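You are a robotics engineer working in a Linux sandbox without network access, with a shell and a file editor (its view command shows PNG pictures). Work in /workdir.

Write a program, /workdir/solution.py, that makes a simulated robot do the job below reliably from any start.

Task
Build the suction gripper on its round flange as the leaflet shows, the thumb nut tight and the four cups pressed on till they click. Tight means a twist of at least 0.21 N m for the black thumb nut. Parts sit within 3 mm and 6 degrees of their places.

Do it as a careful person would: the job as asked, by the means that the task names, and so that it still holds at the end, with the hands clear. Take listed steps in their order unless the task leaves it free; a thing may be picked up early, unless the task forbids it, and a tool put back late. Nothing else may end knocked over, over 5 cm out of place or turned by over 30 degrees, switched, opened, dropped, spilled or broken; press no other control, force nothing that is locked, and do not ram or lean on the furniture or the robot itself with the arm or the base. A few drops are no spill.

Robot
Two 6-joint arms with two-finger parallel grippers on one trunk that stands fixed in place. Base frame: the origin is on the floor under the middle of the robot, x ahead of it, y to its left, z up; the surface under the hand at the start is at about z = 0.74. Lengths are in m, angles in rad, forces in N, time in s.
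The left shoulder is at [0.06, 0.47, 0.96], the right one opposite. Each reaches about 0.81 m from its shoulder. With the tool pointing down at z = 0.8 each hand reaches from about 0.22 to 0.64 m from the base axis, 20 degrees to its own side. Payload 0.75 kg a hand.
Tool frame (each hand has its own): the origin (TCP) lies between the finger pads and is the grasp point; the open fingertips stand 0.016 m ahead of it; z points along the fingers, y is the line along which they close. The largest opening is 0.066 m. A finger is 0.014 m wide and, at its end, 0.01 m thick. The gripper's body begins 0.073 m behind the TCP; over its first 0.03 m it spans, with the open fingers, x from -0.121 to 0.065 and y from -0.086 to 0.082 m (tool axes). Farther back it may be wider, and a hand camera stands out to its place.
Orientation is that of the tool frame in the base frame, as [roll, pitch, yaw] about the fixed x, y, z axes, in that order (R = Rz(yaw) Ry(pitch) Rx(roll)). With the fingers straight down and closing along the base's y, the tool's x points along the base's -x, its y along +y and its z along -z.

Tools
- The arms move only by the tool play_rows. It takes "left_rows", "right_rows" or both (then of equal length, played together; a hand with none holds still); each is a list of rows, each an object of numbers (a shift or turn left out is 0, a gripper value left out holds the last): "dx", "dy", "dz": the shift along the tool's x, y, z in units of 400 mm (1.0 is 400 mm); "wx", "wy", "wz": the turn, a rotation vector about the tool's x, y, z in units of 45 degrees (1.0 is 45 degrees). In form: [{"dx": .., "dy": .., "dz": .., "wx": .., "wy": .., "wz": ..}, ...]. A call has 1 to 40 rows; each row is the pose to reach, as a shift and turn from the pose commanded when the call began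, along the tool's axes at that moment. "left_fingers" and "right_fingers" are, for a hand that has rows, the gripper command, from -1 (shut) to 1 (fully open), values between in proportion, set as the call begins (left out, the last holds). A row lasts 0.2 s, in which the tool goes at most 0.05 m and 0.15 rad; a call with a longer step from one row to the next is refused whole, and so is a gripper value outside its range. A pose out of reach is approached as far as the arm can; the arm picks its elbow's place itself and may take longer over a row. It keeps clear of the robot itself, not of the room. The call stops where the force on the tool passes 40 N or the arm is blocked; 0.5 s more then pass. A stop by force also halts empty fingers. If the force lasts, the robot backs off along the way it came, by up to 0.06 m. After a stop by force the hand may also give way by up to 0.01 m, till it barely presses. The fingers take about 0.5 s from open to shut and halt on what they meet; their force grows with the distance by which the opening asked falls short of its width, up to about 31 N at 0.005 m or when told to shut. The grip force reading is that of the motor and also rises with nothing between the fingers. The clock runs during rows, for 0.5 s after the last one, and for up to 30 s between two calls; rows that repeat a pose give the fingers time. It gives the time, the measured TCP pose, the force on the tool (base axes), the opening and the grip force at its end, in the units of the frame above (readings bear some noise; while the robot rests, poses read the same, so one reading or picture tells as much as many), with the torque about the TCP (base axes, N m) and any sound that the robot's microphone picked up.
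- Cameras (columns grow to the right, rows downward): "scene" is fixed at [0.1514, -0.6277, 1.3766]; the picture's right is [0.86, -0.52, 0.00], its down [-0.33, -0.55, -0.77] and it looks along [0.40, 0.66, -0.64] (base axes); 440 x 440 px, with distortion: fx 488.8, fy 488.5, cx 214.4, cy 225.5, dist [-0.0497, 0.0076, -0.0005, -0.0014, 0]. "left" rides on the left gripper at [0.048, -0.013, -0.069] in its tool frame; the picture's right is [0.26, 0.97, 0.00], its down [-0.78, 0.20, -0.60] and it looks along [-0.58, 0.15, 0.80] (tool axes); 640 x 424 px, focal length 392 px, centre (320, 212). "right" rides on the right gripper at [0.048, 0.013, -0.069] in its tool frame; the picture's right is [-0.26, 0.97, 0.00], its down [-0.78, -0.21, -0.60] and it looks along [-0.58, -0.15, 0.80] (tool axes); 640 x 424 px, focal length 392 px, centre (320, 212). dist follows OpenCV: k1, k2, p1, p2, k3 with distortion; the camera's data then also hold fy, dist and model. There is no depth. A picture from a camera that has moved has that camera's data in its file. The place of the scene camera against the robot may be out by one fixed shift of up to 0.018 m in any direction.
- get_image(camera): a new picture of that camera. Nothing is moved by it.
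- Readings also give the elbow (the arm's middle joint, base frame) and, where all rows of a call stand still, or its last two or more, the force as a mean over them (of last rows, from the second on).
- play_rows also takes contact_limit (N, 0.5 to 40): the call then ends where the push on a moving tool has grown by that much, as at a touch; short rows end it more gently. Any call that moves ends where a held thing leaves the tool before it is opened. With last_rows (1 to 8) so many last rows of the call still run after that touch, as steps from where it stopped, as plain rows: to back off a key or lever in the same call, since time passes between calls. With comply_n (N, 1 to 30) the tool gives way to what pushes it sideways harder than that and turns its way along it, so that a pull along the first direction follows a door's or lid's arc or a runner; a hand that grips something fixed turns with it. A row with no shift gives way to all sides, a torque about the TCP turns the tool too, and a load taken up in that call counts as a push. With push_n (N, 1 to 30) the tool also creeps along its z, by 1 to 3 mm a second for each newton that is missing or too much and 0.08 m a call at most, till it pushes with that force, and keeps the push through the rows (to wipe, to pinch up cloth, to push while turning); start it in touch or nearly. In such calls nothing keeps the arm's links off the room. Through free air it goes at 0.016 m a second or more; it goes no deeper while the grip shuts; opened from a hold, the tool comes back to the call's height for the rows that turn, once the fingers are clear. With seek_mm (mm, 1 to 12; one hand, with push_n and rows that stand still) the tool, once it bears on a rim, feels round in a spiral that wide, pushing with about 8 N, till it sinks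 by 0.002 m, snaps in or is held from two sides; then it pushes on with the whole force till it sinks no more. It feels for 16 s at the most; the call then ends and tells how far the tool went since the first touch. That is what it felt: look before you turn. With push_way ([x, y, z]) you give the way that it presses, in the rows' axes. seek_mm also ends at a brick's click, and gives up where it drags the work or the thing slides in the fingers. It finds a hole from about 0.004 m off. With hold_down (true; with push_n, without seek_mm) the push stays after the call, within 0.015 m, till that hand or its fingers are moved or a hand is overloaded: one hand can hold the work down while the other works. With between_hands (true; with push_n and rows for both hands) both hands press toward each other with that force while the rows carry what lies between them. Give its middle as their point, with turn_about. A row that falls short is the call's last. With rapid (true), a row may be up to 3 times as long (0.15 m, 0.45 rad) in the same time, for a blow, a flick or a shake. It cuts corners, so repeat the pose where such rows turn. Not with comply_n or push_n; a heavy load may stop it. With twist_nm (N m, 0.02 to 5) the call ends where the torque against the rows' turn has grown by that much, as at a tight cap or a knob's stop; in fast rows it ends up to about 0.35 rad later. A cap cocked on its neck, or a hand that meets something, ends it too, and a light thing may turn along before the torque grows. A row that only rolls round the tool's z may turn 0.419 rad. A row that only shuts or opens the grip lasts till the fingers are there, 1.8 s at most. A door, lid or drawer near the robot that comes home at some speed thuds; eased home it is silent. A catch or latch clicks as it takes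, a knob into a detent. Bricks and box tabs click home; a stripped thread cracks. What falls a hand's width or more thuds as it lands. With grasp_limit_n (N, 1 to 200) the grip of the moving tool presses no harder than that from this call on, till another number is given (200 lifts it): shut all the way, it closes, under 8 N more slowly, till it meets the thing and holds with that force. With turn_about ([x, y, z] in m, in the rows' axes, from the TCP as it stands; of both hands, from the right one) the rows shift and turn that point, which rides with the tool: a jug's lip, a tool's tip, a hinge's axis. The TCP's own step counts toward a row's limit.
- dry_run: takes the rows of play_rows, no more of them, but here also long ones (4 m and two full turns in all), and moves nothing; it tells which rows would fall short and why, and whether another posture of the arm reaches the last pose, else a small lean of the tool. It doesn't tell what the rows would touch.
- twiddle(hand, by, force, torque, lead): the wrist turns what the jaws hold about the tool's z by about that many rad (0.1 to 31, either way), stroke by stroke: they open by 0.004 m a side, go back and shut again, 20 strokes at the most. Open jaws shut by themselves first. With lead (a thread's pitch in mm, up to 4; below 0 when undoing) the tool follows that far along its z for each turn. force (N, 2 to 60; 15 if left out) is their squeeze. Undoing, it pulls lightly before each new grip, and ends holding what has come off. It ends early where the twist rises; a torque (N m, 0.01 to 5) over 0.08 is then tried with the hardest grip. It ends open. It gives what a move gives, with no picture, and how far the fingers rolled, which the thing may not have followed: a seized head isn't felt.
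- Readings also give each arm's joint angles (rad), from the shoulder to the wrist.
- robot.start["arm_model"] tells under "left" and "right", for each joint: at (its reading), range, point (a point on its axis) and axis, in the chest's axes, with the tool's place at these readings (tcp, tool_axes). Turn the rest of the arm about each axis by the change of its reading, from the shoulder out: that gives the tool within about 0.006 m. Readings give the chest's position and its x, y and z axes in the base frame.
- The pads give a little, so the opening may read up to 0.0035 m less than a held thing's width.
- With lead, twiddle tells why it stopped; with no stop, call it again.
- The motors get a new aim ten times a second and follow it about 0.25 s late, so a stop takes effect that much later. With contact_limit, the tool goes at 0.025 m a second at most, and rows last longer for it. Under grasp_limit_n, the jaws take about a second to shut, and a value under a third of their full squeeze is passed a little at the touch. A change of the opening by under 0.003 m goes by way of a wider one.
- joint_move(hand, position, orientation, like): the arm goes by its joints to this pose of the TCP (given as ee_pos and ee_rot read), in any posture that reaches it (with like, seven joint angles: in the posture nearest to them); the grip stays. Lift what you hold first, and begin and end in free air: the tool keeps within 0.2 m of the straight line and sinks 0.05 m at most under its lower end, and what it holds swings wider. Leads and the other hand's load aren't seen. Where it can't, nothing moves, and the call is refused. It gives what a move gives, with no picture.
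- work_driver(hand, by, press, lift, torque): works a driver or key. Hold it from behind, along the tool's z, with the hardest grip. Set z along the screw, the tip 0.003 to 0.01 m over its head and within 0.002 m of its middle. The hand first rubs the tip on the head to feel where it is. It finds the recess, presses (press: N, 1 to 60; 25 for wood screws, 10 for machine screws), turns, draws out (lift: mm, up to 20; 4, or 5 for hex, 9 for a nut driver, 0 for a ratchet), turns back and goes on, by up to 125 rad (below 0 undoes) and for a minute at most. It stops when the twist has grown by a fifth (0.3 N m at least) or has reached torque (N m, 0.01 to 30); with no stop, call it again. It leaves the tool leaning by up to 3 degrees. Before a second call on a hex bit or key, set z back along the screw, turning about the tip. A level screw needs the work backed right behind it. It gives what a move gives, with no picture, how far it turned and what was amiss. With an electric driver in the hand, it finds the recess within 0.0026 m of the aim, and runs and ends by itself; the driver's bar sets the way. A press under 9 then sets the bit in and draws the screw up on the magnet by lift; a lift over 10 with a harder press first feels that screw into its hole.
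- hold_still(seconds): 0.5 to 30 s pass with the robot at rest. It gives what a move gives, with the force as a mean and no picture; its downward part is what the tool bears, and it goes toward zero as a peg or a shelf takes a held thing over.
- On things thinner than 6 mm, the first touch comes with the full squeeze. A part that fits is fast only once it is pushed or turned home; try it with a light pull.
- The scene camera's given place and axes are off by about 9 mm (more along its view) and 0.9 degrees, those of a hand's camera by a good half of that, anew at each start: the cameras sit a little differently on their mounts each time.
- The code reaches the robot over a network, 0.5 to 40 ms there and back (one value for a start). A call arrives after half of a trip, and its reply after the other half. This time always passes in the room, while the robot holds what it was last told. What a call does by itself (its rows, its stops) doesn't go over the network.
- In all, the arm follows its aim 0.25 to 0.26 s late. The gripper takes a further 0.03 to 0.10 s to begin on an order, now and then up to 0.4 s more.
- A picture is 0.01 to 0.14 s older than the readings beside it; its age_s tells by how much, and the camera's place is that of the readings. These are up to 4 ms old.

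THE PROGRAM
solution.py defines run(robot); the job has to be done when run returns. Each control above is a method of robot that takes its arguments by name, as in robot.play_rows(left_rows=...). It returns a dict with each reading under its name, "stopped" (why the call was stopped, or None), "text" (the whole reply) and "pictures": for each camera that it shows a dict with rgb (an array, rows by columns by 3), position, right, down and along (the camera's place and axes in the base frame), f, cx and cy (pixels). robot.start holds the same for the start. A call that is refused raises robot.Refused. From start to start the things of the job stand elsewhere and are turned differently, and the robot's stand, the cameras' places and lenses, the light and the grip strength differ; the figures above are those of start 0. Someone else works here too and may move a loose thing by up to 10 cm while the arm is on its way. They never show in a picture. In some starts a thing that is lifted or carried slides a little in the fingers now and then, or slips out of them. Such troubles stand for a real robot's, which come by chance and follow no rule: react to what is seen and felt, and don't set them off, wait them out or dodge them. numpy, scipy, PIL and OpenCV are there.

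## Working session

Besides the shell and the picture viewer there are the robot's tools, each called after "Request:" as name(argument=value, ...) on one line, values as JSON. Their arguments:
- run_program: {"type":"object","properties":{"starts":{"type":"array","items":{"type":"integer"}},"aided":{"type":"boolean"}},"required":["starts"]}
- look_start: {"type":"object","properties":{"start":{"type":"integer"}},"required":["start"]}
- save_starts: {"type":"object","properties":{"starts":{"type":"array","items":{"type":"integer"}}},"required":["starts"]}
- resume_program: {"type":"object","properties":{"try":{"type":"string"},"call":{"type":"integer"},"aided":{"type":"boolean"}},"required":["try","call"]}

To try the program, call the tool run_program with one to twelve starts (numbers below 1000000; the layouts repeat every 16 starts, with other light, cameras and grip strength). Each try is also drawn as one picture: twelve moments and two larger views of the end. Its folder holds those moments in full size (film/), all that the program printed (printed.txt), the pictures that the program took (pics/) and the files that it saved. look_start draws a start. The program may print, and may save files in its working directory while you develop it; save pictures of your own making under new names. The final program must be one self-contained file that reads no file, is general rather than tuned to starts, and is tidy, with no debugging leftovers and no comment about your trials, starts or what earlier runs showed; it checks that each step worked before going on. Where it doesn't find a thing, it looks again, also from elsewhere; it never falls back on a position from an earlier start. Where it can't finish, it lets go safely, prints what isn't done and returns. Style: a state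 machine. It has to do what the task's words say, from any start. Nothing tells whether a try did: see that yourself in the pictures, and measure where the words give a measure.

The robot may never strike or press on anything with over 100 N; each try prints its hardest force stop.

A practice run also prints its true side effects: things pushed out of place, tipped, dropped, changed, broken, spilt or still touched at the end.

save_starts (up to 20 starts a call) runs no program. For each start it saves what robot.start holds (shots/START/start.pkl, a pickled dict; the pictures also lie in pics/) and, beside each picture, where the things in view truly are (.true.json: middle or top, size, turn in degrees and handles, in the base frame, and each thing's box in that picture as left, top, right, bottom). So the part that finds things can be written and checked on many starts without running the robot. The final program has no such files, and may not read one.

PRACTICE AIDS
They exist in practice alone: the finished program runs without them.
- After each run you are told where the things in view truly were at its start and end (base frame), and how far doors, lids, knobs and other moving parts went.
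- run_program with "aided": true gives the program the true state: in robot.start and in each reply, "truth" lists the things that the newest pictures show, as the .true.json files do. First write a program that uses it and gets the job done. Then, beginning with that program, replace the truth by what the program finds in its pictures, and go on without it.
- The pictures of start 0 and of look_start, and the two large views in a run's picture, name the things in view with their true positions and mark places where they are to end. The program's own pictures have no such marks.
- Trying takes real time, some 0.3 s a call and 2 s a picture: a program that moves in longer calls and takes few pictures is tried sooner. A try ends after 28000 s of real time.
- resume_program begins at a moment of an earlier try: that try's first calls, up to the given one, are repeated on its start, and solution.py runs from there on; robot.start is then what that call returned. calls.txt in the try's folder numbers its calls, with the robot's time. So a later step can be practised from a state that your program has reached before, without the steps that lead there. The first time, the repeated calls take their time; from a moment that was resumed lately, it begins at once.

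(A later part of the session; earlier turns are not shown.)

```bash
cd /workdir; ls; wc -l src/*; ls runs | tail -20; cat dev/lg.sh
```

```text
dev
pics
runs
shots
show.py
solution.py
src
src_021
start0
   150 src/a_math.py
   209 src/b_shapes.py
   245 src/c_view.py
   250 src/f_arm.py
   362 src/g_scene.py
   430 src/h_plan.py
   574 src/k_job.py
  2220 total
016_start24
017_start18
018_start18
019_start18
020_start18
020_start20
021_start32
021_start35
021_start36
021_start37
021_start38
021_start41
021_start43
021_start49
022_start37
022_start41
023_start48
023_start53
023_start56
023_start58
#!/bin/bash
# brief log: lg.sh RUN [width]
grep -v -E "snap|refit|   down|in hand|== (lift|grasp|approach|align|insert|release|aim|choose|set_down|screw)|seen True|flange True|  height|roll True|  shut|set down True|so far|^   (board|flange|frame|gasket|cup|rest|nut|washer|pin) " /workdir/runs/$1/log.txt | sed -E 's/ M \[[^]]* +([-0-9.]+) *\]/ Mz \1/; s/the (left|right) tool went since the first touch/went/; s/([0-9]\.[0-9]{2})[0-9]+/\1/g; s/stopped in row [0-9]+ \((left|right) hand\)//; s/; the commanded pose is now the measured one//; s/ +/ /g; s/ Mz [-0-9.]+ w ([0-9.]+) g [0-9]+/ w\1/; s/array//' | cut -c1-${2:-120}
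```

```bash
cd /workdir; cat src/f_arm.py
```

```text
# ---------------------------------------------------------------- arms

# Spread of an arm's errors: base shift, base tilt, joint zeros, camera shift, camera turn.
ERROR_SPREAD = np.r_[6, 5, 2, np.radians([0.35, 0.35, 1.2, 0.15, 0.15, 3.5, 2.5, 1.5]),
                     7, 5, 7, np.radians([0.6, 0.6, 0.7])]
# How far each joint's aim has to lead it when it turns back, stands and turns on; and the misses not worth a move.
LEADS = np.array([[-3.3, -46, -12, -3, -4.5, -3.3], [0, -23, -4, 0, 0, 0], [3.3, -4, 3, 3, 4, 3.3]]) / 1000
NEAR_ENOUGH = np.array([1.2, 1.5, 1.5, 1, 1, 3]) / 1000
STIFFNESS = np.array([160, 230, 260, 50, 70, 20]) * 1000.0     # N mm a rad
WIDEST = 66.0
TOUCHING, PRESSING = 4.0, 8.0       # upward forces: one that is hardly the joints' friction, and one that surely isn't


class Arm:
    """One arm, moved in true coordinates by way of its calibration."""

    def __init__(self, robot, side):
        self.robot, self.side = robot, side
        self.reply = robot.start
        self.errors = np.zeros(len(ERROR_SPREAD))
        self.expected = self.errors.copy()              # what is known of them before any part is seen
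        self.certainty = np.diag(ERROR_SPREAD ** -2)
        self.white = np.full(3, 130.0)
        self.aim = self.joints      # the joint angles last commanded, as far as they are known
        self.load = 0.0             # the weight in the hand, if it is worth mentioning
        self.clicks = 0             # how many were heard while this arm was at work
        picture = robot.start["pictures"][side]
        u, _, v = np.linalg.svd(np.c_[picture["right"], picture["down"], picture["along"]])
        self.given_mount = inv(read_pose(robot.start, side)) @ pose(u @ v, np.array(picture["position"]) * 1000)

    # calibration

    def base(self, errors):
        R, shoulder = rot(np.r_[errors[3:5], 0]), SHOULDER[self.side]
        return pose(R, shoulder + errors[:3] - R @ shoulder)

    def tool_at(self, joints, errors=None):
        errors = self.errors if errors is None else errors
        return self.base(errors) @ forward(self.side, joints + errors[5:11])

    def mount(self, errors=None):
        return nudged(self.given_mount, (self.errors if errors is None else errors)[11:])

    def sensitivity(self, joints):
        """How the camera's pose changes with each of the errors."""
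        camera, steps = self.tool_at(joints) @ self.mount(), ERROR_SPREAD * 1e-3
        return np.array([gap(camera, self.tool_at(joints, e) @ self.mount(e))
                         for e in self.errors + np.diag(steps)]).T / steps

    def joints_for(self, T):
        return inverse(self.side, inv(self.base(self.errors)) @ T) - self.errors[5:11]

    def slopes(self, point):
        """For each joint, the twist that it gives the tool about that point of it."""
        q, at = self.joints, pose(None, point)
        return np.array([gap(self.tool_at(q) @ at, self.tool_at(q + step) @ at) for step in 1e-4 * np.eye(6)]).T * 1e4

    def slack(self, T):
        """How far the pose keeps the joints from their limits and the arm from being straight."""
        q = self.joints_for(T)
        return min((q - JOINT_LOW).min(), (JOINT_HIGH - q).min(), q[2] - 0.3, q[4] - 0.15)

    def facing(self, p, lean=0.0, roll=0.0):
        """The pose at p that leans away from the shoulder; at roll 0 the camera is on the shoulder's side."""
        return pose(rot_z(heading(np.asarray(p) - SHOULDER[self.side])) @ rot_y(-lean) @ rot_z(roll) @ DOWN, p)

    # readings

    @property
    def joints(self):
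        return inverse(self.side, read_pose(self.reply, self.side))

    @property
    def tool(self):
        return self.tool_at(self.joints)

    @property
    def opening(self):
        return self.reply[self.side + "_gripper_width"] * 1000

    @property
    def force(self):
        return np.array(self.reply[self.side + "_ft_force"])

    @property
    def torque(self):
        return np.array(self.reply[self.side + "_wrist_torque"])

    def listen(self, reply):
        self.clicks += any(sound in reply["text"].partition("heard:")[2] for sound in ("snap", "click"))
        return reply

    # motion

    def play(self, path, opening=None, **options):
        """Plays joint aims as rows. Returns False if a touch or a limit ended them early."""
        options = dict(options)
        if opening is not None:
            options[self.side + "_fingers"] = float(np.clip(2 * opening / WIDEST - 1, -1, 1))
        path = self.fill(path)
        while len(path):
            start, rows = inv(forward(self.side, self.aim)), []
            for q in path[:40]:
                step = start @ forward(self.side, q)
                turn = rotvec(step[:3, :3])
                if rows and norm(turn) > 2.7:
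                    break
                rows.append(dict(zip(("dx", "dy", "dz", "wx", "wy", "wz"),
                                     np.r_[step[:3, 3] / 400, turn / deg(45)].tolist())))
            self.reply = self.listen(self.robot.play_rows(**{self.side + "_rows": rows}, **options))
            if self.reply["stopped"] or "is now the measured" in self.reply["text"]:
                self.aim = self.joints
                return False
            self.aim, path = np.array(path[len(rows) - 1]), path[len(rows):]
        return True

    def fill(self, path):
        """The path with further aims put in wherever a step is too long for one row."""
        filled = [self.aim]
        for q in path:
            last = filled[-1]
            step = gap(forward(self.side, last), forward(self.side, q))
            count = math.ceil(max(norm(step[:3]) / 46, norm(step[3:]) / 0.14, 1))
            filled += [last + (q - last) * (k + 1) / count for k in range(count)]
        return filled[1:]

    def straight(self, start, end, pace=40.0):
        """Joint aims that take the TCP along a straight line, at most pace mm a row."""
        A, B = self.tool_at(start), self.tool_at(end)
        swing = rotvec(turn_onto(A[:3, 2], B[:3, 2]))
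        turn = norm(swing) + abs(end[5] - start[5]) + abs(end[0] - start[0]) + abs(end[3] - start[3])
        rise = (start[1] - end[1]) / 0.03 if self.load else 0
        count = math.ceil(max(norm(B[:3, 3] - A[:3, 3]) / pace, turn / 0.13, rise, 1))
        path = []
        for u in np.arange(1, count + 1) / count:
            q = self.joints_for(pose(rot(swing * u) @ A[:3, :3], A[:3, 3] + (B[:3, 3] - A[:3, 3]) * u))
            path.append(np.r_[q[:5], start[5] + (end[5] - start[5]) * u])
        return path

    def follow(self, path, push=None, **options):
        """Takes the joints along the path, leading each by as much as its friction holds it back.

        With a push (N) the shoulder bears down all the way, and the joints are braced for that much more force.
        """
        at, aims = self.joints, []
        brace = self.slopes(TIP)[2] * (self.load - (push or 0)) / STIFFNESS
        for q in path:
            way = (np.sign(q - at) * (np.abs(q - at) > NEAR_ENOUGH)).astype(int)
            at = np.where(way, q, at)
            if push is not None:
                way[1] = 1
            leads = LEADS[way + 1, range(6)]
            leads[1] *= norm(forward(self.side, at)[:2, 3] - SHOULDER[self.side][:2]) / 500
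            aims.append(at + leads + brace)
        if not self.play(aims + aims[-1:], **options):
            return False
        if self.force[2] + self.load < (PRESSING if push is None else TOUCHING):
            miss = self.joints - at     # it tells that the commanded pose is not quite where it was thought to be
            self.aim = self.aim + 0.6 * np.clip(miss, -0.03, 0.03) * ((way != 0) | (np.abs(miss) > 0.003))
        return True

    def move(self, *poses, pace=40.0, **options):
        path = [self.joints]
        for T in poses:
            path += self.straight(path[-1], self.joints_for(T), min(pace, 25) if self.load else pace)
        return self.heave(path[1:]) if self.load else self.follow(path[1:], **options)

    def heave(self, path):
        """Follows the path step by step and waits for the shoulder, which can only just raise a load."""
        for q in path:
            for _ in range(4):
                if not self.follow([q]):
                    return False
                log('      heave', ((self.joints - q) * 1000).round(), 'z %.0f' % self.tool[2, 3], 'lev %.0f' % leverage(self, self.tool))  # dev
                if self.joints[1] < q[1] + 0.018:
                    break
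            else:
                return False
        return True

    def steer(self, T, point, push=None, swings=np.zeros((1, 6))):
        """Takes a point of the tool down to where it is in the pose T, and then through the swings about there.

        Only the shoulder and the wrist move: they alone can make small steps without turning back far.
        """
        weights, level = np.array([1, 1, 1, 30, 30, 30]), [0, 1, 3, 4, 5]
        J = self.slopes(point) * weights[:, None]
        miss = gap(self.tool @ pose(None, point), T @ pose(None, point)) * weights
        down = max((np.linalg.pinv(J[:, [1, 3, 4, 5]]) @ miss)[0], 0)
        wrists = (miss - J[:, 1] * down + swings * weights)[:, level] @ np.linalg.pinv(J[level, 3:]).T
        return self.follow([self.joints + np.r_[0, down, 0, wrist] for wrist in wrists], push)

    def jump(self, T):
        """Goes to a pose in free air by the joints; after that the commanded pose is known exactly."""
        self.aim = self.joints_for(T)
        T = forward(self.side, self.aim)
        angles = [math.atan2(T[2, 1], T[2, 2]), -math.asin(T[2, 0]), math.atan2(T[1, 0], T[0, 0])]
        self.reply = self.robot.joint_move(hand=self.side, position=(T[:3, 3] / 1000).tolist(), orientation=angles,
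                                           like=self.reply[self.side + "_joint angles"])

    def roll(self, angle, pace, push, twist):
        """Rolls the hand clockwise while it pushes down, at most till that twist. Returns the twist that was reached."""
        turns = np.linspace(0, angle, 1 + math.ceil(angle / pace))
        free = self.follow([self.joints + np.r_[np.zeros(5), turn] for turn in turns], push, twist_nm=twist)
        log('   roll', free, 'q5 %.2f' % self.joints[5], 'z %.1f' % self.tool[2, 3], state(self), tail(self))  # dev
        return max(self.torque[2], 0 if free else twist)

    def grip(self, opening, rows=4):
        """Eases off whatever the tool presses on and sets the fingers."""
        self.follow([self.joints])
        self.follow([self.joints] * rows, opening=opening)

    def look(self):
        return self.view(self.listen(self.robot.get_image(camera=self.side))["pictures"][self.side])

    def view(self, picture):
        view = View(picture, self.side, self.joints, self.opening)
        white = view.mat_white()
        view.white = self.white = self.white if white is None else white
        self.place(view)
        return view

    def place(self, view):
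        view.tool = self.tool_at(view.joints)
        view.camera = view.tool @ self.mount()
        view.cover_fingers()
        view.camera = nudged(view.camera, view.slip)

    def find_mount(self, views):
        """Places the camera on the hand by the fully open fingers, which alone stay sharp in the mean picture."""
        mean = np.mean([view.rgb for view in views], 0).astype(np.uint8)
        view = View(dict(self.robot.start["pictures"][self.side], rgb=mean), self.side, self.joints, WIDEST)
        view.camera, tool = self.given_mount, np.eye(4)
        fingers = both_fingers(FINGER_EDGES, WIDEST)
        edges = np.vstack(fingers)
        uv, normals = view.trace(edges, tool)
        shifts = np.repeat([view.best_shift(finger, tool, 60)[1] for finger in fingers], len(FINGER_EDGES), 0)
        match = Match(edges[:, :3], uv + shifts, normals, len(edges))
        prior = np.diag(ERROR_SPREAD[11:] ** -2)
        for reach in (60, 60, 12, 8, 5, 3, 2, 2):
            if reach < 60:
                match = view.match(edges, tool, reach)
            H, b = view.equations(match, tool, reach / 4)
            A = -carry(view.eye, np.zeros(3))
            self.errors[11:] -= np.linalg.solve(A.T @ H @ A + prior, A.T @ b + prior @ self.errors[11:])
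            view.camera = self.mount()
        self.expected = self.errors.copy()
        self.certainty[11:, 11:] += A.T @ H @ A
```

```bash
cd /workdir; cat src/k_job.py | sed -n 1,300p
```

```text
# ---------------------------------------------------------------- the job

# Where the left hand looks from (x, y, z, lean and roll in degrees); the right one mirrors it.
ROUNDS = [[(270, 320, 940, -15, 30), (280, 360, 920, -20, -45), (380, 230, 960, 5, -95), (470, 310, 900, -20, 30),
           (420, 120, 920, -20, 30), (500, 40, 930, 25, 105), (270, 30, 930, -15, -15)],
          [(300, 380, 960, -10, 100), (330, 300, 950, -5, -150), (450, 330, 930, -10, -30), (520, 220, 920, 0, 0),
           (400, 160, 950, 0, 150), (440, 50, 920, 5, -40), (320, 80, 940, 0, -120)]]
PARK = (300, 400, 1000, 0, 0)
SLIDES = np.array([(x, 0, z) for x in np.arange(-4.0, 5) for z in np.arange(-8.0, 11)])    # of a thing in the fingers
SPARE_ERRANDS = 10      # for the parts of one kind, beyond the three that each may need
MOST_STEPS = 1500
STEP = 2.5          # by which a part is lowered into its seat
STROKE = 5.4        # how far the hand rolls with the nut in one grip
SNUG, TIGHT = 0.17, 0.3     # twists in N m as they are read, which is some 0.04 more than reaches the nut


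class Job:
    """The state machine. Each state is a method that does one step, checks it and returns the next state."""

    def __init__(self, robot):
        self.robot = robot
        self.arms = {side: Arm(robot, side) for side in SHOULDER}
        self.scene = Scene(self.arms)
        self.planner = Planner(self.scene)
        self.seats = leaflet()
        self.errand = Errand()
        self.goal = Stance()        # where the held thing is to go
        self.hold = None            # its pose in the tool frame, as last measured
        self.gripped = None         # and as the fingers shut on it
        self.width = 0.0
        self.tries = 0              # to put it in its seat
        self.errands = Counter()    # how many were begun for each kind of part
        self.moves = Counter()      # how often each thing was put elsewhere on the table
        self.twists = []            # that the nut was given once it was down
        self.last_seen = None       # where a missing thing was
        self.searches = 0
        self.trouble = None

    def run(self):
        state = self.survey
        for _ in range(MOST_STEPS):
            log("==", state.__name__, self.robot.n, 't %.0f' % self.robot.t)  # dev
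            try:
                state = state()
            except (self.robot.Refused, np.linalg.LinAlgError) as error:
                import traceback; log(traceback.format_exc())  # dev
                self.trouble = str(error)
                state = self.choose if self.hold is None else self.put_back
            if state is None:
                break
        undone = ", ".join(seat.kind for seat in self.seats if not seat.fast)
        print(f"Not done: {undone} ({self.trouble})." if undone else "The suction gripper is built.")
        if self.twists and max(self.twists) < TIGHT:
            print(f"The thumb nut may not be tight: the twist read only {max(self.twists):.2f} N m.")

    @property
    def arm(self):
        return self.errand.arm

    @property
    def thing(self):
        return self.errand.thing

    @property
    def flange(self):
        return self.scene.all("flange")[0]

    def loose(self, kind):
        return [thing for thing in self.scene.all(kind) if thing not in self.flange.group]

    def nearest_arm(self, point):
        return min(self.arms.values(), key=lambda arm: reach_of(arm, point[:2]))

    # moving and looking

    def station(self, arm, x, y, z, lean, roll):
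        side = 1 if arm.side == "left" else -1
        return arm.facing((x, side * y, z), deg(lean), deg(side * roll))

    def fly(self, arm, T, opening=None):
        """Takes the hand to T over the things. Returns whether it got there, and with what it held."""
        for clearance in (70, 100, 130):
            arrived = arm.move(*self.planner.way(arm, T, clearance + (25 if arm.load else 0)), opening=opening)
            if not arrived: log('  flight stopped', arm.reply['stopped'], state(arm))  # dev
            if arrived or self.slipped():
                return arrived and not self.slipped()
        return False

    def park(self, arm):
        T = self.station(arm, *PARK)
        if norm(gap(arm.tool, T)[:3]) > 40:
            self.fly(arm, T)

    def travel(self, arm, T, opening=None):
        for other in self.arms.values():
            if other is not arm:
                self.park(other)
        return self.fly(arm, T, opening)

    def slipped(self):
        return self.hold is not None and abs(self.arm.opening - self.width) > 2.5

    def look(self, arm):
        """A picture. If that hand holds a thing, it is measured in the fingers and then blanked out."""
        view = arm.look()
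        if self.hold is not None and arm is self.arm:
            thing = self.thing
            thing.put(view.tool @ self.gripped)
            self.gripped = shifted(self.gripped, refit(thing, [view], thing.group, SLIDES, IN_HAND, view.tool[:3, :3]))
            log('  in hand', gap(self.gripped, inv(view.tool) @ thing.pose), 'w %.1f' % arm.opening)  # dev
            self.hold = inv(view.tool) @ thing.pose
            keep(view, self.scene.things + thing.group)  # dev
            view.cover(thing.group)
        return view

    def look_round(self, stations):
        views = []
        for arm in self.arms.values():
            for station in stations:
                self.travel(arm, self.station(arm, *station), None if self.hold is not None else WIDEST)
                views.append(self.look(arm))
        return views

    def look_at(self, target, distance=270.0, arm=None):
        """Views of a place from three sides."""
        arm = arm or self.nearest_arm(target)
        views = []
        for roll in (-70, 0, 70):
            self.travel(arm, self.planner.viewpoint(arm, target, deg(roll), distance),
                        None if self.hold is not None else WIDEST)
            views.append(self.look(arm))
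        return views

    def view_work(self, arm=None):
        """Finds the flange again, with all that is on it. Returns close views of it, or none if it isn't found."""
        for _ in range(2):
            views = self.look_at(self.flange.middle, 200.0, arm)
            before = self.flange.pose  # dev
            if self.scene.regain(self.flange, views):
                self.scene.fit_frame(views)
                log('  work', gap(before, self.flange.pose)[[0, 1, 2, 5]], 'sup %.2f' % support(self.flange, views, self.scene.things)[0])  # dev
                for v in views: keep(v, self.scene.things)  # dev
                return views
            for v in views: keep(v, self.scene.things)  # dev
            log('  work not found')  # dev
            if not any(self.scene.regain(self.flange, self.look_round(stations)) for stations in ROUNDS):
                break
        return []

    def sight_base(self, view):
        """Corrects the flange's pose by the view. Returns whether that showed it."""
        before = self.flange.pose  # dev
        there = self.scene.follow_up(self.flange, [view])
        log('  flange', there, gap(before, self.flange.pose)[[0, 1, 2, 5]], 'sup %.2f' % support(self.flange, [view], self.scene.things)[0])  # dev
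        if there:
            self.scene.fit_frame([view])
        return there

    def lose(self, thing):
        """The state that looks for a thing which isn't where it was."""
        if thing.kind == "flange":
            return self.find_base
        if thing in self.scene.things:
            self.scene.things.remove(thing)
        self.last_seen, self.searches = thing.middle, 0
        return self.find

    def let_go(self, opening):
        """Opens the fingers and draws them back."""
        self.hold, self.arm.load = None, 0.0
        self.arm.grip(opening)
        for distance in (15, 45):
            self.arm.move(backed(self.arm.tool, distance), pace=15)

    # states: finding things and planning

    def survey(self):
        views = [arm.view(self.robot.start["pictures"][side]) for side, arm in self.arms.items()]
        for arm in self.arms.values():
            arm.jump(self.station(arm, *PARK))
        self.scene.study(views + self.look_round(ROUNDS[0]))
        for t in self.scene.things: log('  ', t.kind, t.middle.round(1), 'lean %.0f' % math.degrees(lean_of(t.pose)))  # dev
        self.searches = 2
        return self.find if self.scene.missing() else self.choose

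    def find(self):
        """Looks for what is missing: near where it was, then all over the table, then from other sides."""
        if self.searches:
            views = self.look_round(ROUNDS[(self.searches - 1) % 2])
        else:
            views = self.look_at(np.r_[self.last_seen[:2], TABLE])
        known = list(self.scene.things)
        for kind in self.scene.missing():
            self.scene.search(kind, views)
        for thing in self.scene.things[len(known):]:
            thing.faint = not self.searches and norm(thing.middle - self.last_seen) < 3
            log('   found', thing.kind, thing.middle.round(1), 'lean %.0f' % math.degrees(lean_of(thing.pose)), thing.faint)  # dev
        for v in views: keep(v, self.scene.things)  # dev
        self.searches += 1
        return self.find if self.scene.missing() and self.searches < 4 else self.choose

    def find_base(self):
        return self.choose if self.view_work() else self.give_up("the flange is not seen standing anywhere")

    def choose(self):
        """Picks the next step of the leaflet and an errand that serves it."""
        seat = next((seat for seat in self.seats if not seat.fast), None)
        if seat is None:
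            return self.inspect
        self.errands[seat.kind] += 1
        if not self.scene.all("flange") or not (seat.part or self.loose(seat.kind)):
            return self.give_up("a part is nowhere to be seen")
        if self.errands[seat.kind] > 3 * KINDS[seat.kind].count + SPARE_ERRANDS:
            return self.give_up(f"the {seat.kind} would not go on")
        dump(self)  # dev
        self.errand = self.plan(seat)
        log('  errand', desc(self.errand))  # dev
        if self.errand.cost < math.inf:
            return self.approach
        if seat.part:
            self.errand, self.tries = Errand(arm=self.nearest_arm(seat.part.middle), thing=seat.part, seat=seat), 0
            return self.screw
        return self.give_up(f"no hand can take the {seat.kind} to its place")

    def plan(self, seat):
        planner, flange, errand = self.planner, self.flange, Errand()
        far = reach_of(self.nearest_arm(flange.middle), flange.middle[:2]) > 560
        if self.moves[flange] < (3 if far else 0 if flange.riders else 1):
            errand = planner.move_flange([part for kind in GRASPS for part in self.loose(kind)])
        if errand.cost < math.inf or seat.part:
            return errand
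        things = self.loose(seat.kind)
        seats = [other for other in self.seats if other.kind == seat.kind and not other.part]
        errand = planner.direct(things, seats)
        for worth_it, extra, helps in ((EASY, 1, [lambda thing: planner.bring(thing, seats)]),
                                       (HARD, EASY, [planner.make_room, planner.shove,
                                                     lambda thing: planner.move_flange([thing], HARD)])):
            for find_help, thing in product(helps if errand.cost > worth_it else (), things):
                other = find_help(thing)
                log('    so far', desc(errand), '| other', desc(other))  # dev
                errand = cheapest([errand, replace(other, cost=other.cost + extra + 6 * self.moves[other.thing])])
        return errand

    # states: taking a thing

    def approach(self):
        """Brings the hand over the thing and looks till that is seen to lie still."""
        arm, thing, take = self.arm, self.thing, self.errand.take
        if take.thing is not None and not thing.riders:
            thing.pose = take.thing
        planned, offset = thing.middle, inv(thing.pose) @ take.tool
        for distance in (60, 30, 28, 26):
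            if not self.travel(arm, backed(take.tool, distance), take.opening if self.errand.grasp else WIDEST):
                break
            before = thing.middle
            view = self.look(arm)
            there = self.scene.track(thing, [view])
            log('  seen', there, (thing.middle - before).round(1), 'sup %.2f' % support(thing, [view], self.scene.things)[0]); keep(view, self.scene.things)  # dev
            if not there:
                return self.lose(thing)
            if norm(thing.middle - planned) > 5:
                break
            take.tool, take.thing = self.planner.over_floor(thing.pose @ offset, take.opening)[0], thing.pose
            if distance < 60 and norm(thing.middle - before) < 1.5:
                return self.grasp if self.errand.grasp else self.shove
        return self.choose

    def lower(self, T, steps, way):
        """Brings the hand down to T along that way, in steps that take up its errors, or till it meets something.

        Returns how far it is short.
        """
        arm = self.arm
        for distance in steps + (0, 0, 0):
            if not arm.move(shifted(T, -distance * way), pace=8):
                return math.inf
            log('    down', distance, err(arm, shifted(T, -distance * way)), 'fz %.1f' % arm.force[2])  # dev
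            short = gap(arm.tool, T)[:3] @ way
            if short < 1 or short > distance + 1 and arm.force[2] + arm.load > PRESSING:
                break
        return short

    def grasp(self):
        arm, thing, take, grasp = self.arm, self.thing, self.errand.take, self.errand.grasp
        if self.lower(take.tool, (10, 3), take.tool[:3, 2]) < grasp.give:
            arm.grip(0)
            log('  shut', err(arm, take.tool), state(arm))  # dev
            if grasp.fits(arm.opening):
                planned, found = inv(take.tool) @ thing.pose, inv(arm.tool) @ thing.pose
                self.hold = self.gripped = shifted(planned, (found - planned)[:3, 3] * (1, 0, 1))
                self.width, self.tries = arm.opening, 0
                self.scene.things = [other for other in self.scene.things if other not in thing.group]
                return self.drag if thing.kind == "flange" else self.lift
        self.let_go(take.opening)
        return self.lose(thing)

    def drag(self):
        """Slides the flange nearer over the mat, if it is too far out for the arm to lift."""
```

```bash
cd /workdir; cat src/k_job.py | sed -n 301,600p
```

```text
        arm, take = self.arm, self.errand.take
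        shift = self.planner.drag(arm, self.thing, arm.tool)
        log('  drag', shift, leverage(arm, arm.tool))  # dev
        arm.load, take.thing = FLANGE_WEIGHT, shifted(take.thing, shift)
        if shift.any():
            arm.move(shifted(arm.tool, shift), pace=8)
        return self.lift

    def lift(self):
        arm = self.arm
        for height in (20, 40):
            if not self.slipped():
                arm.move(drawn_in(arm, shifted(arm.tool, UP * height), FARTHEST_WRIST), pace=height / 2)
        if self.slipped():
            return self.recover
        self.look(arm)
        return self.aim

    def aim(self):
        """Works out how the hand is to bring the thing where it goes, as it now holds it."""
        arm, errand = self.arm, self.errand
        grasp = replace(errand.grasp, hold=self.hold)
        if errand.seat:
            self.goal = self.planner.mounting(arm, self.thing, grasp, errand.seat)
        else:
            self.goal = self.planner.leaving(arm, self.thing, grasp, errand.spot, errand.attitudes)
        if self.goal.tool is None:
            return self.put_back
        return self.align if errand.seat else self.set_down

    def shove(self):
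        arm, start = self.arm, self.errand.take.tool
        self.moves[self.thing] += 1
        arm.grip(0)
        if self.lower(start, (10, 3), start[:3, 2]) < 3:
            for xy in np.linspace(start[:2, 3], self.errand.spot, 5)[1:]:
                if not arm.move(pose(start[:3, :3], np.r_[xy, start[2, 3]]), pace=5, contact_limit=15):
                    break
                log('    shove', err(arm, pose(start[:3, :3], np.r_[xy, start[2, 3]])), state(arm))  # dev
        arm.move(backed(arm.tool, 60), pace=15)
        return self.lose(self.thing)

    def recover(self):
        """The thing has left the fingers, or has turned in them."""
        arm, thing = self.arm, self.thing
        log('  slipped', state(arm))  # dev
        if arm.opening > 2:
            self.width = arm.opening
            return self.put_back
        T = arm.tool @ self.hold
        thing.put(pose(rot_z(heading(T[:3, 0])), np.r_[T[:2, 3], TABLE]))
        self.scene.things += thing.group
        self.let_go(WIDEST)
        return self.lose(thing)

    # states: putting it down

    def put_back(self):
        self.goal = self.errand.take
        return self.set_down

    def set_down(self):
        arm, thing, goal = self.arm, self.thing, self.goal
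        self.moves[thing] += 1
        if not self.travel(arm, shifted(goal.thing @ inv(self.hold), UP * 40)):
            if self.slipped():
                return self.recover
            if goal is not self.errand.take:
                return self.put_back
        self.look(arm)
        self.lower(self.planner.over_floor(goal.thing @ inv(self.hold), self.width)[0], (30, 21, 13, 7, 3), -UP)
        thing.put(pose(goal.thing[:3, :3], np.r_[(arm.tool @ self.hold)[:2, 3], goal.thing[2, 3]]))
        thing.tipped = lean_of(thing.pose) > 0.05
        self.scene.things += thing.group
        self.let_go(goal.opening)
        view = self.look(arm)
        before = thing.middle  # dev
        there = self.scene.track(thing, [view])
        log('  set down', there, (thing.middle - before).round(1), 'sup %.2f' % support(thing, [view], self.scene.things)[0]); keep(view, self.scene.things)  # dev
        return self.choose if there and abs(thing.pose[2, 2]) > 0.99 else self.lose(thing)

    # states: mounting it

    def over_seat(self, height):
        """The pose of the hand that has the held part this high above its seat."""
        seat = self.planner.seat_pose(self.errand.seat)
        turn = heading(self.goal.thing[:3, 0]) - heading(seat[:3, 0])
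        turn -= wrap(turn, math.pi) if self.thing.shape.period else 0
        return shifted(seat, UP * height) @ pose(rot_z(turn)) @ inv(self.hold)

    def off_seat(self):
        """How the held part is shifted from its seat."""
        return (self.arm.tool @ self.hold - self.planner.seat_pose(self.errand.seat))[:3, 3]

    def align(self):
        """Brings the part over its seat, measuring both in the same pictures."""
        arm, seat = self.arm, self.errand.seat
        self.tries += 1
        if self.tries > 6:
            return self.put_back
        for height in (35, 14):
            if not self.travel(arm, self.over_seat(seat.entry + height)):
                return self.recover if self.slipped() else self.align
            if not self.sight_base(self.look(arm)):
                found = self.view_work(arm)
                return self.recover if self.slipped() else self.aim if found else self.put_back
        return self.hover

    def hover(self):
        """Lowers the part till it is just over the rim."""
        arm, entry = self.arm, self.errand.seat.entry
        arm.move(self.over_seat(entry + 9), pace=8)
        for height in (6, 4, 2.5, 2, 2, 2):
            arm.steer(self.over_seat(entry + height), self.hold[:3, 3])
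            log('    down', height, err(arm, self.over_seat(entry + height), self.hold[:3, 3]), 'fz %.1f' % arm.force[2])  # dev
            if self.off_seat()[2] < entry + 3.5 and norm(self.off_seat()[:2]) < 0.5:
                break
        return self.insert

    def wiggle(self, stalls, inside):
        """Swings for a part that has got stuck so many times: ever wider rings over a rim, small ones once it is in."""
        turns = np.arange(12) * 2 * math.pi / 10 + stalls
        radius = (1.0 if inside else 0.5 + 0.7 * stalls) * np.minimum(np.arange(12)[::-1], 1)
        yaw = 0.02 * stalls * np.sin(1.5 * turns) * np.sign(radius) * bool(self.thing.shape.period)
        return np.c_[radius * np.cos(turns), radius * np.sin(turns), np.zeros((12, 3)), yaw]

    def insert(self):
        """Lowers the part step by step under a light push, and wiggles it wherever it gets stuck."""
        arm, seat = self.arm, self.errand.seat
        clicks, stalls, inside = arm.clicks, 0, False
        for _ in range(40):
            height = self.off_seat()[2]
            if not inside and height < seat.entry - 3.5:
                inside = True
                self.flange.put(shifted(self.flange.pose, self.off_seat() * (1, 1, 0)))
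            push = 4.0 * stalls if inside and seat.kind == "cup" else 0.0
            swings = self.wiggle(stalls, inside) if stalls else np.zeros((1, 6))
            arm.steer(self.over_seat(height - STEP), self.hold[:3, 3], push, swings)
            log('  step', stalls, err(arm, self.over_seat(0), self.hold[:3, 3]), state(arm), tail(arm))  # dev
            height, sunk = self.off_seat()[2], height - self.off_seat()[2]
            stalls = stalls + 1 if sunk < 0.4 * STEP and arm.force[2] > TOUCHING else 0
            if self.slipped():
                return self.recover
            if arm.clicks > clicks and seat.kind == "cup":
                return self.release
            if stalls > 4 or height < (-5 if seat.kind == "cup" else seat.enough if stalls else 2):
                break
        return self.draw_out if seat.kind == "cup" else self.judge

    def judge(self):
        """Looks whether the part has gone far enough into its seat to be let go."""
        seat = self.errand.seat
        seen = self.sight_base(self.look(self.arm))
        off = self.off_seat()
        log('  off', off.round(1))  # dev
        if off[2] > seat.enough or norm(off[:2]) > 3.5 or not seen and self.tries < 3:
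            return self.draw_out
        if seat.kind == "nut" and off[2] < 3:
            return self.turn_over
        return self.release

    def draw_out(self):
        arm = self.arm
        for height in (0.5, 1):
            arm.move(shifted(arm.tool, UP * height * max(self.errand.seat.entry + 12 - self.off_seat()[2], 0)), pace=6)
        return self.align

    def turn_over(self):
        """A nut that slides down the stud without catching is upside down; it goes back to the table to be righted."""
        self.draw_out()
        take, flip = self.errand.take, flipped(self.thing.kind)
        self.hold, self.gripped, take.thing = self.hold @ flip, self.gripped @ flip, take.thing @ flip
        return self.put_back

    def release(self):
        """Lets the part go and checks that it is in its seat."""
        arm, thing, seat = self.arm, self.thing, self.errand.seat
        self.let_go(self.goal.opening)
        thing.pose, thing.tipped, thing.faint = self.planner.seat_pose(seat), False, False
        self.scene.things.append(thing)
        self.flange.riders.append(thing)
        seat.part, seat.fast = thing, seat.kind != "nut"
        return self.check([seat], arm) or self.choose

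    def check(self, seats, arm=None):
        """Looks at the parts in these seats, twice if need be. Returns the state that deals with one that is amiss."""
        for _ in range(2):
            views = self.view_work(arm)
            heights = {seat: self.height_of(seat, views) for seat in seats}
            log('  CHECK', [(seat.kind, round(h, 1)) for seat, h in heights.items()])  # dev
            seats = [seat for seat in seats if heights[seat] > seat.rests]
            if not seats:
                return None
        seat, part = seats[0], seats[0].part
        seat.part, seat.fast = None, False
        self.flange.riders.remove(part)
        return self.choose if heights[seat] < math.inf else self.lose(part)

    def height_of(self, seat, views):
        """How far above its seat the views show the part; infinite if they don't show it there."""
        seat.part.pose = self.planner.seat_pose(seat)
        return self.scene.height_over(seat.part, views, seat.entry + 4)

    # states: the nut

    def around_nut(self):
        """The pose for a stroke, with the hand rolled back as far as it goes."""
        q = self.arm.joints_for(pose(None, self.planner.seat_pose(self.errand.seat)[:3, 3]) @ inv(SCREWING.hold))
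        return self.arm.tool_at(np.r_[q[:5], -STROKE / 2])

    def grip_nut(self):
        """Looks at the nut and shuts the fingers on it. Returns whether they hold it."""
        arm = self.arm
        self.tries += 1
        if not self.travel(arm, backed(self.around_nut(), 30), SCREWING.width + 16):
            return False
        if not self.sight_base(self.look(arm)):
            self.view_work(arm)
            return False
        if self.lower(self.around_nut(), (10, 3), -UP) < 3:
            arm.grip(0)
            log('  shut', err(arm, self.around_nut()), state(arm))  # dev
            if SCREWING.fits(arm.opening):
                return True
        self.leave_nut()
        return False

    def leave_nut(self):
        self.arm.grip(SCREWING.width + 16)
        self.arm.move(backed(self.arm.tool, 30), pace=15)

    def screw(self):
        """Turns the nut down by one stroke, or till the twist rises."""
        if self.tries > 14:
            return self.check([self.errand.seat], self.arm) or self.choose
        if not self.grip_nut():
            return self.screw
        free = all(self.arm.roll(STROKE / 4, 0.14, 2, SNUG) < SNUG for _ in range(4))
        self.leave_nut()
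        return self.screw if free else self.tighten

    def tighten(self):
        """Twists the nut tight, pressing the flange onto the mat so that it doesn't turn along."""
        arm, seat = self.arm, self.errand.seat
        if not self.grip_nut():
            return self.screw
        for push in (6, 10, 14):
            twist = arm.roll(0.5, 0.05, push, TIGHT + 0.05)
            if twist > TIGHT:
                break
        self.leave_nut()
        height = self.height_of(seat, self.view_work(arm))
        log('  TIGHT', twist, height)  # dev
        if height < 2.5:
            self.twists.append(twist)
            seat.fast = twist > TIGHT or len(self.twists) > 2
        return self.choose

    # states: the end

    def inspect(self):
        return self.check([seat for seat in self.seats if seat.kind in ("frame", "nut", "cup")]) or self.finish

    def give_up(self, why):
        self.trouble = why
        return self.finish

    def finish(self):
        for arm in self.arms.values():
            self.park(arm)


def run(robot):
    Job(robot).run()
```

```bash
cd /workdir; cat dev/core.py; cat dev/wrap.py; ls dev; ls runs/023_start56
```

```text
import glob,pickle,os
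for _f in sorted(glob.glob('/workdir/src/[a-y]_*.py')): exec(compile(open(_f).read(),_f,'exec'),globals())
np.set_printoptions(precision=3,suppress=True,linewidth=170)
def kind_of(n):
    for k,w in(('flange','gripper flange'),('frame','cup frame'),('gasket','gasket'),('board','parts board'),('cup','suction cup'),('washer','thick washer'),('nut','thumb nut'),('pin','dowel'),('rest','rest block')):
        if w in n: return k
def true_things(tr):
    return [Thing(kind_of(t['name']),pose(rot_z(deg(t['yaw'])),[t['centre'][0]*1000,t['centre'][1]*1000,t['foot_top_z'][0]*1000])) for t in tr if kind_of(t['name'])]
def dots(im,uv,col=(255,0,255),sc=1,r=12):
    for u,v in uv:
        if abs(u)<3000 and abs(v)<3000: cv2.circle(im,(int(((u+.5)*sc-.5)*16),int(((v+.5)*sc-.5)*16)),r,col,-1,cv2.LINE_AA,4)
def tile(ims,cols=3,sc=1,out='/workdir/pics/a.png'):
    ims=list(ims)
    while len(ims)%cols: ims.append(0*ims[0])
    cv2.imwrite(out,cv2.resize(np.vstack([np.hstack(ims[i:i+cols]) for i in range(0,len(ims),cols)])[...,::-1],None,fx=sc,fy=sc,interpolation=cv2.INTER_AREA))
def old_views(run):
    L=pickle.load(open(f'/workdir/runs/{run}/log.pkl','rb')); out=[]
    for tag,r,x in L:
        if tag.startswith('pic') and 'scene' not in tag:
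            h=tag[4:]; out.append(View(r['pictures'][h],h,inverse(h,read_pose(x,h)),x[h+'_gripper_width']*1000)); out[-1].read=x
    return L,out
def camnom(h):
    s=1 if h=='left' else -1
    u,_,v=np.linalg.svd(np.array([[.2562*s,.9666,0],[-.7755,.2055*s,-.597],[-.577,.153*s,.802]]).T)
    return pose(u@v,[47.9,-12.9*s,-69.2])

RUNS={1:'007_start1',**{k:f'008_start{k}' for k in(16,19,21,22,23,26,27,28,29,30,31)}}
class Fake:
    def __init__(s,start): s.start=start
def survey_data(st):
    out,start=pickle.load(open(f'/workdir/runs/{RUNS[st]}/views.pkl','rb')); return out,start
def truth_of(st):
    d={}
    for f in glob.glob(f'/workdir/shots/{st%16}/pics/*.true.json'):
        import json; j=json.load(open(f))
        for t in (j if isinstance(j,list) else j['things']): d[t['name'],tuple(np.round(t['centre'],2))]=t
    return list(d.values())
def load_survey(st):
    out,start=survey_data(st); arms={h:Arm(Fake(start),h) for h in('left','right')}; V=[]
    for h,a in arms.items():
        W=[]
        for p,side,q,o in out:
            if side==h and o>60:
                v=View(p,h,q,o); w=v.mat_white(); v.white=a.white=a.white if w is None else w; W.append(v)
        a.find_mount(W)
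        for v in W: a.place(v)
        V+=W
    return arms,V

import time
MOST_CALLS=[1100,3000]
LOG=[None]
def log(*a):
    if LOG[0]: print(*a,file=LOG[0],flush=True)
class Counted:
    def __init__(s,robot,n=0): s.r,s.n,s.start,s.Refused=robot,n,robot.start,robot.Refused; s.f=open('replies.txt','w'); s.t=0; s.t0=time.time()
    def __getattr__(s,k):
        if k.startswith('__'): raise AttributeError(k)
        def call(**kw):
            if s.n>MOST_CALLS[0] or time.time()-s.t0>MOST_CALLS[1]: raise TimeoutError('dev guard')
            r=getattr(s.r,k)(**kw); s.n+=1; s.last=r; s.t=r.get('t',s.t)
            print('#',s.n,k,{a:(len(b) if a.endswith('rows') and isinstance(b,list) else b) for a,b in kw.items()},file=s.f)
            if k!='get_image': print('  ',' | '.join(l for l in r['text'].split('\n') if not any(w in l for w in('joint angles','elbow','chest','_ee_','wrist_torque','joints allow','mean force','grip_force')))[:700],file=s.f)
            s.f.flush(); return r
        return call
def checkpoint(robot,state,name=None):
    import copyreg,io
    class P(pickle.Pickler):
        def persistent_id(s,o): return 'robot' if o is robot else None
    with open(f'ck_{name or robot.n}.pkl','wb') as f: P(f).dump((robot.n,state))
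    log('checkpoint',name,robot.n)
def restore(robot,path):
    class U(pickle.Unpickler):
        def persistent_load(s,p): return robot
    n,state=U(open('/workdir/runs/'+path,'rb')).load()
    if robot is not None: robot.n=n
    return state
def _vstate(s): return {k:v for k,v in s.__dict__.items() if k not in('smooth','_flow','_colours')}
def _vset(s,d): s.__dict__.update(d); s._flow,s._colours={},{}; s.smooth=cv2.GaussianBlur(np.sqrt(s.rgb.astype(np.float32)+8)*22,(0,0),0.7)
View.__getstate__=_vstate; View.__setstate__=_vset
def overlay(v,things,sc=1):
    im=cv2.resize(v.rgb,None,fx=sc,fy=sc,interpolation=cv2.INTER_CUBIC) if sc!=1 else v.rgb.copy()
    for t in filter(v.sees,things): dots(im,v.project(apply(t.pose,v.facing(t,things)[:,:3])),sc=sc)
    return im
def guarded(fn):
    def run(robot):
        LOG[0]=open('log.txt','w')
        try: fn(Counted(robot))
        except Exception as e:
            import traceback; log(traceback.format_exc()); print("ERR",repr(e)[:200])
    return run
SURVEY=[(270,320,940,-15,30),(280,360,920,-20,-45),(380,230,960,5,-95),(470,310,900,-20,30),(420,120,920,-20,30),(500,40,930,25,105),(270,30,930,-15,-15)]
def do_survey(robot):
    arms={h:Arm(robot,h) for h in('left','right')}; V=[a.view(robot.start['pictures'][h]) for h,a in arms.items()]
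    for h,s in(('left',1),('right',-1)): arms[h].jump(arms[h].facing((300,s*400,1000)))
    for h,s in(('left',1),('right',-1)):
        a=arms[h]
        for x,y,z,l,r in SURVEY: a.move(a.facing((x,s*y,z),deg(l),deg(s*r))); V.append(a.look())
        a.move(a.facing((300,s*400,1000)))
    S=Scene(arms); S.study(V); return S,V
def at_tip(R,p): return pose(R,np.asarray(p,float)-R@TIP)
def down(yaw): return rot_z(yaw)@DOWN
def state(a): return 'F %s M %s w %.1f g %.0f'%(a.force.round(1),a.torque.round(2),a.opening,a.reply[a.side+'_grip_force'])
SNAPS=[]
def snap(a,things):
    v=a.look(); SNAPS.append((v,[Thing(t.kind,t.pose.copy()) for t in things])); pickle.dump(SNAPS,open('snaps.pkl','wb')); return v

def err(a,P,pt=TIP): return (rot_z(-a.joints[0])@(apply(a.tool,pt)-apply(P,pt))).round(1)
def tail(a): return ' | '.join(l for l in a.reply['text'].split('\n') if l and not l.startswith(('t:','left_','right_','chest','left joints','right joints','stops so')))[:300]
def keep(v,things):
    import copy
    w=copy.copy(v) if 0 else View.__new__(View); w.__dict__.update(_vstate(v)); n=len(SNAPS); SNAPS.append(0); log('     [snap %d]'%n)
    os.makedirs('snaps',exist_ok=True); w.rgb=cv2.imencode('.jpg',w.rgb,[1,95])[1]; w.blind=np.packbits(w.blind)
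    pickle.dump((w.__dict__,[(t.kind,t.pose.copy()) for t in things]),open('snaps/%d.pkl'%n,'wb'))
def load_snap(run,n):
    d,th=pickle.load(open(f'/workdir/runs/{run}/snaps/{n}.pkl','rb')); d['rgb']=cv2.imdecode(d['rgb'],1); d['blind']=np.unpackbits(d['blind']).reshape(424,640)>0
    v=View.__new__(View); _vset(v,d); return v,[Thing(k,T,lean_of(T)>.05) for k,T in th]
def desc(e):
    if e.cost==math.inf: return 'none'
    sl=math.degrees(math.acos(np.clip(-e.grasp.hold[2,2],-1,1))) if e.grasp else 0
    return '%s %-6s (%d,%d) cost %.1f take %.1f lean %d open %d slant %d -> %s'%(e.arm.side[0],e.thing.kind,*e.thing.middle[:2],e.cost,e.take.cost,math.degrees(math.pi-lean_of(e.take.tool)),e.take.opening-(e.grasp.width if e.grasp else 0),sl,'seat' if e.seat else ('shove ' if not e.grasp else '')+str((e.spot.round(),round(math.degrees(lean_of(e.left))) if e.left is not None else 0)))

import gzip,copy
def _astate(s):
    d=dict(s.__dict__); d['robot']=None; d['reply']={k:v for k,v in s.reply.items() if k!='pictures'}; return d
Arm.__getstate__=_astate
DUMPS=[0]
def dump(job):
    if not LOG[0] or LOG[0].name!='log.txt': return
    os.makedirs('jobs',exist_ok=True); r=job.robot; job.robot=None
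    pickle.dump(job,gzip.open('jobs/%d.gz'%DUMPS[0],'wb',compresslevel=1)); job.robot=r; log('     [snap job %d]'%DUMPS[0]); DUMPS[0]+=1
def load_job(run,n): return pickle.load(gzip.open(f'/workdir/runs/{run}/jobs/{n}.gz'))
import sys; sys.path.insert(0,'/workdir/dev')
import core
@core.guarded
def run(robot): core.Job(robot).run()
G.pkl
__pycache__
ba.py
ba2.py
ba_004_start0.pkl
ba_004_start2.pkl
ba_004_start4.pkl
c1.py
c2.py
core.py
cov.py
crop.py
crop2.py
f1.py
f2.py
fr1.py
fr2.py
fr3.py
fr4.py
geo.py
k2.pkl
k2.py
k3.pkl
k3.py
k4.py
kfit.py
kin0.py
lg.sh
m1.py
maps.py
mk.py
n1.py
o0.txt
o1.txt
o2.txt
o4.txt
p1.py
p2.py
s1.py
s2.py
scene1.pkl
scene16.pkl
scene19.pkl
scene21.pkl
scene22.pkl
scene23.pkl
scene26.pkl
scene27.pkl
scene28.pkl
scene29.pkl
scene30.pkl
scene31.pkl
sheet.py
snaps.py
t1.py
t2.py
wrap.py
x1.py
x2.py
xlib.py
z1.py
z2.py
z3.py
zoom.py
calls.txt
film
film.png
jobs
log.txt
pics
printed.txt
replies.txt
snaps
solution.py
```

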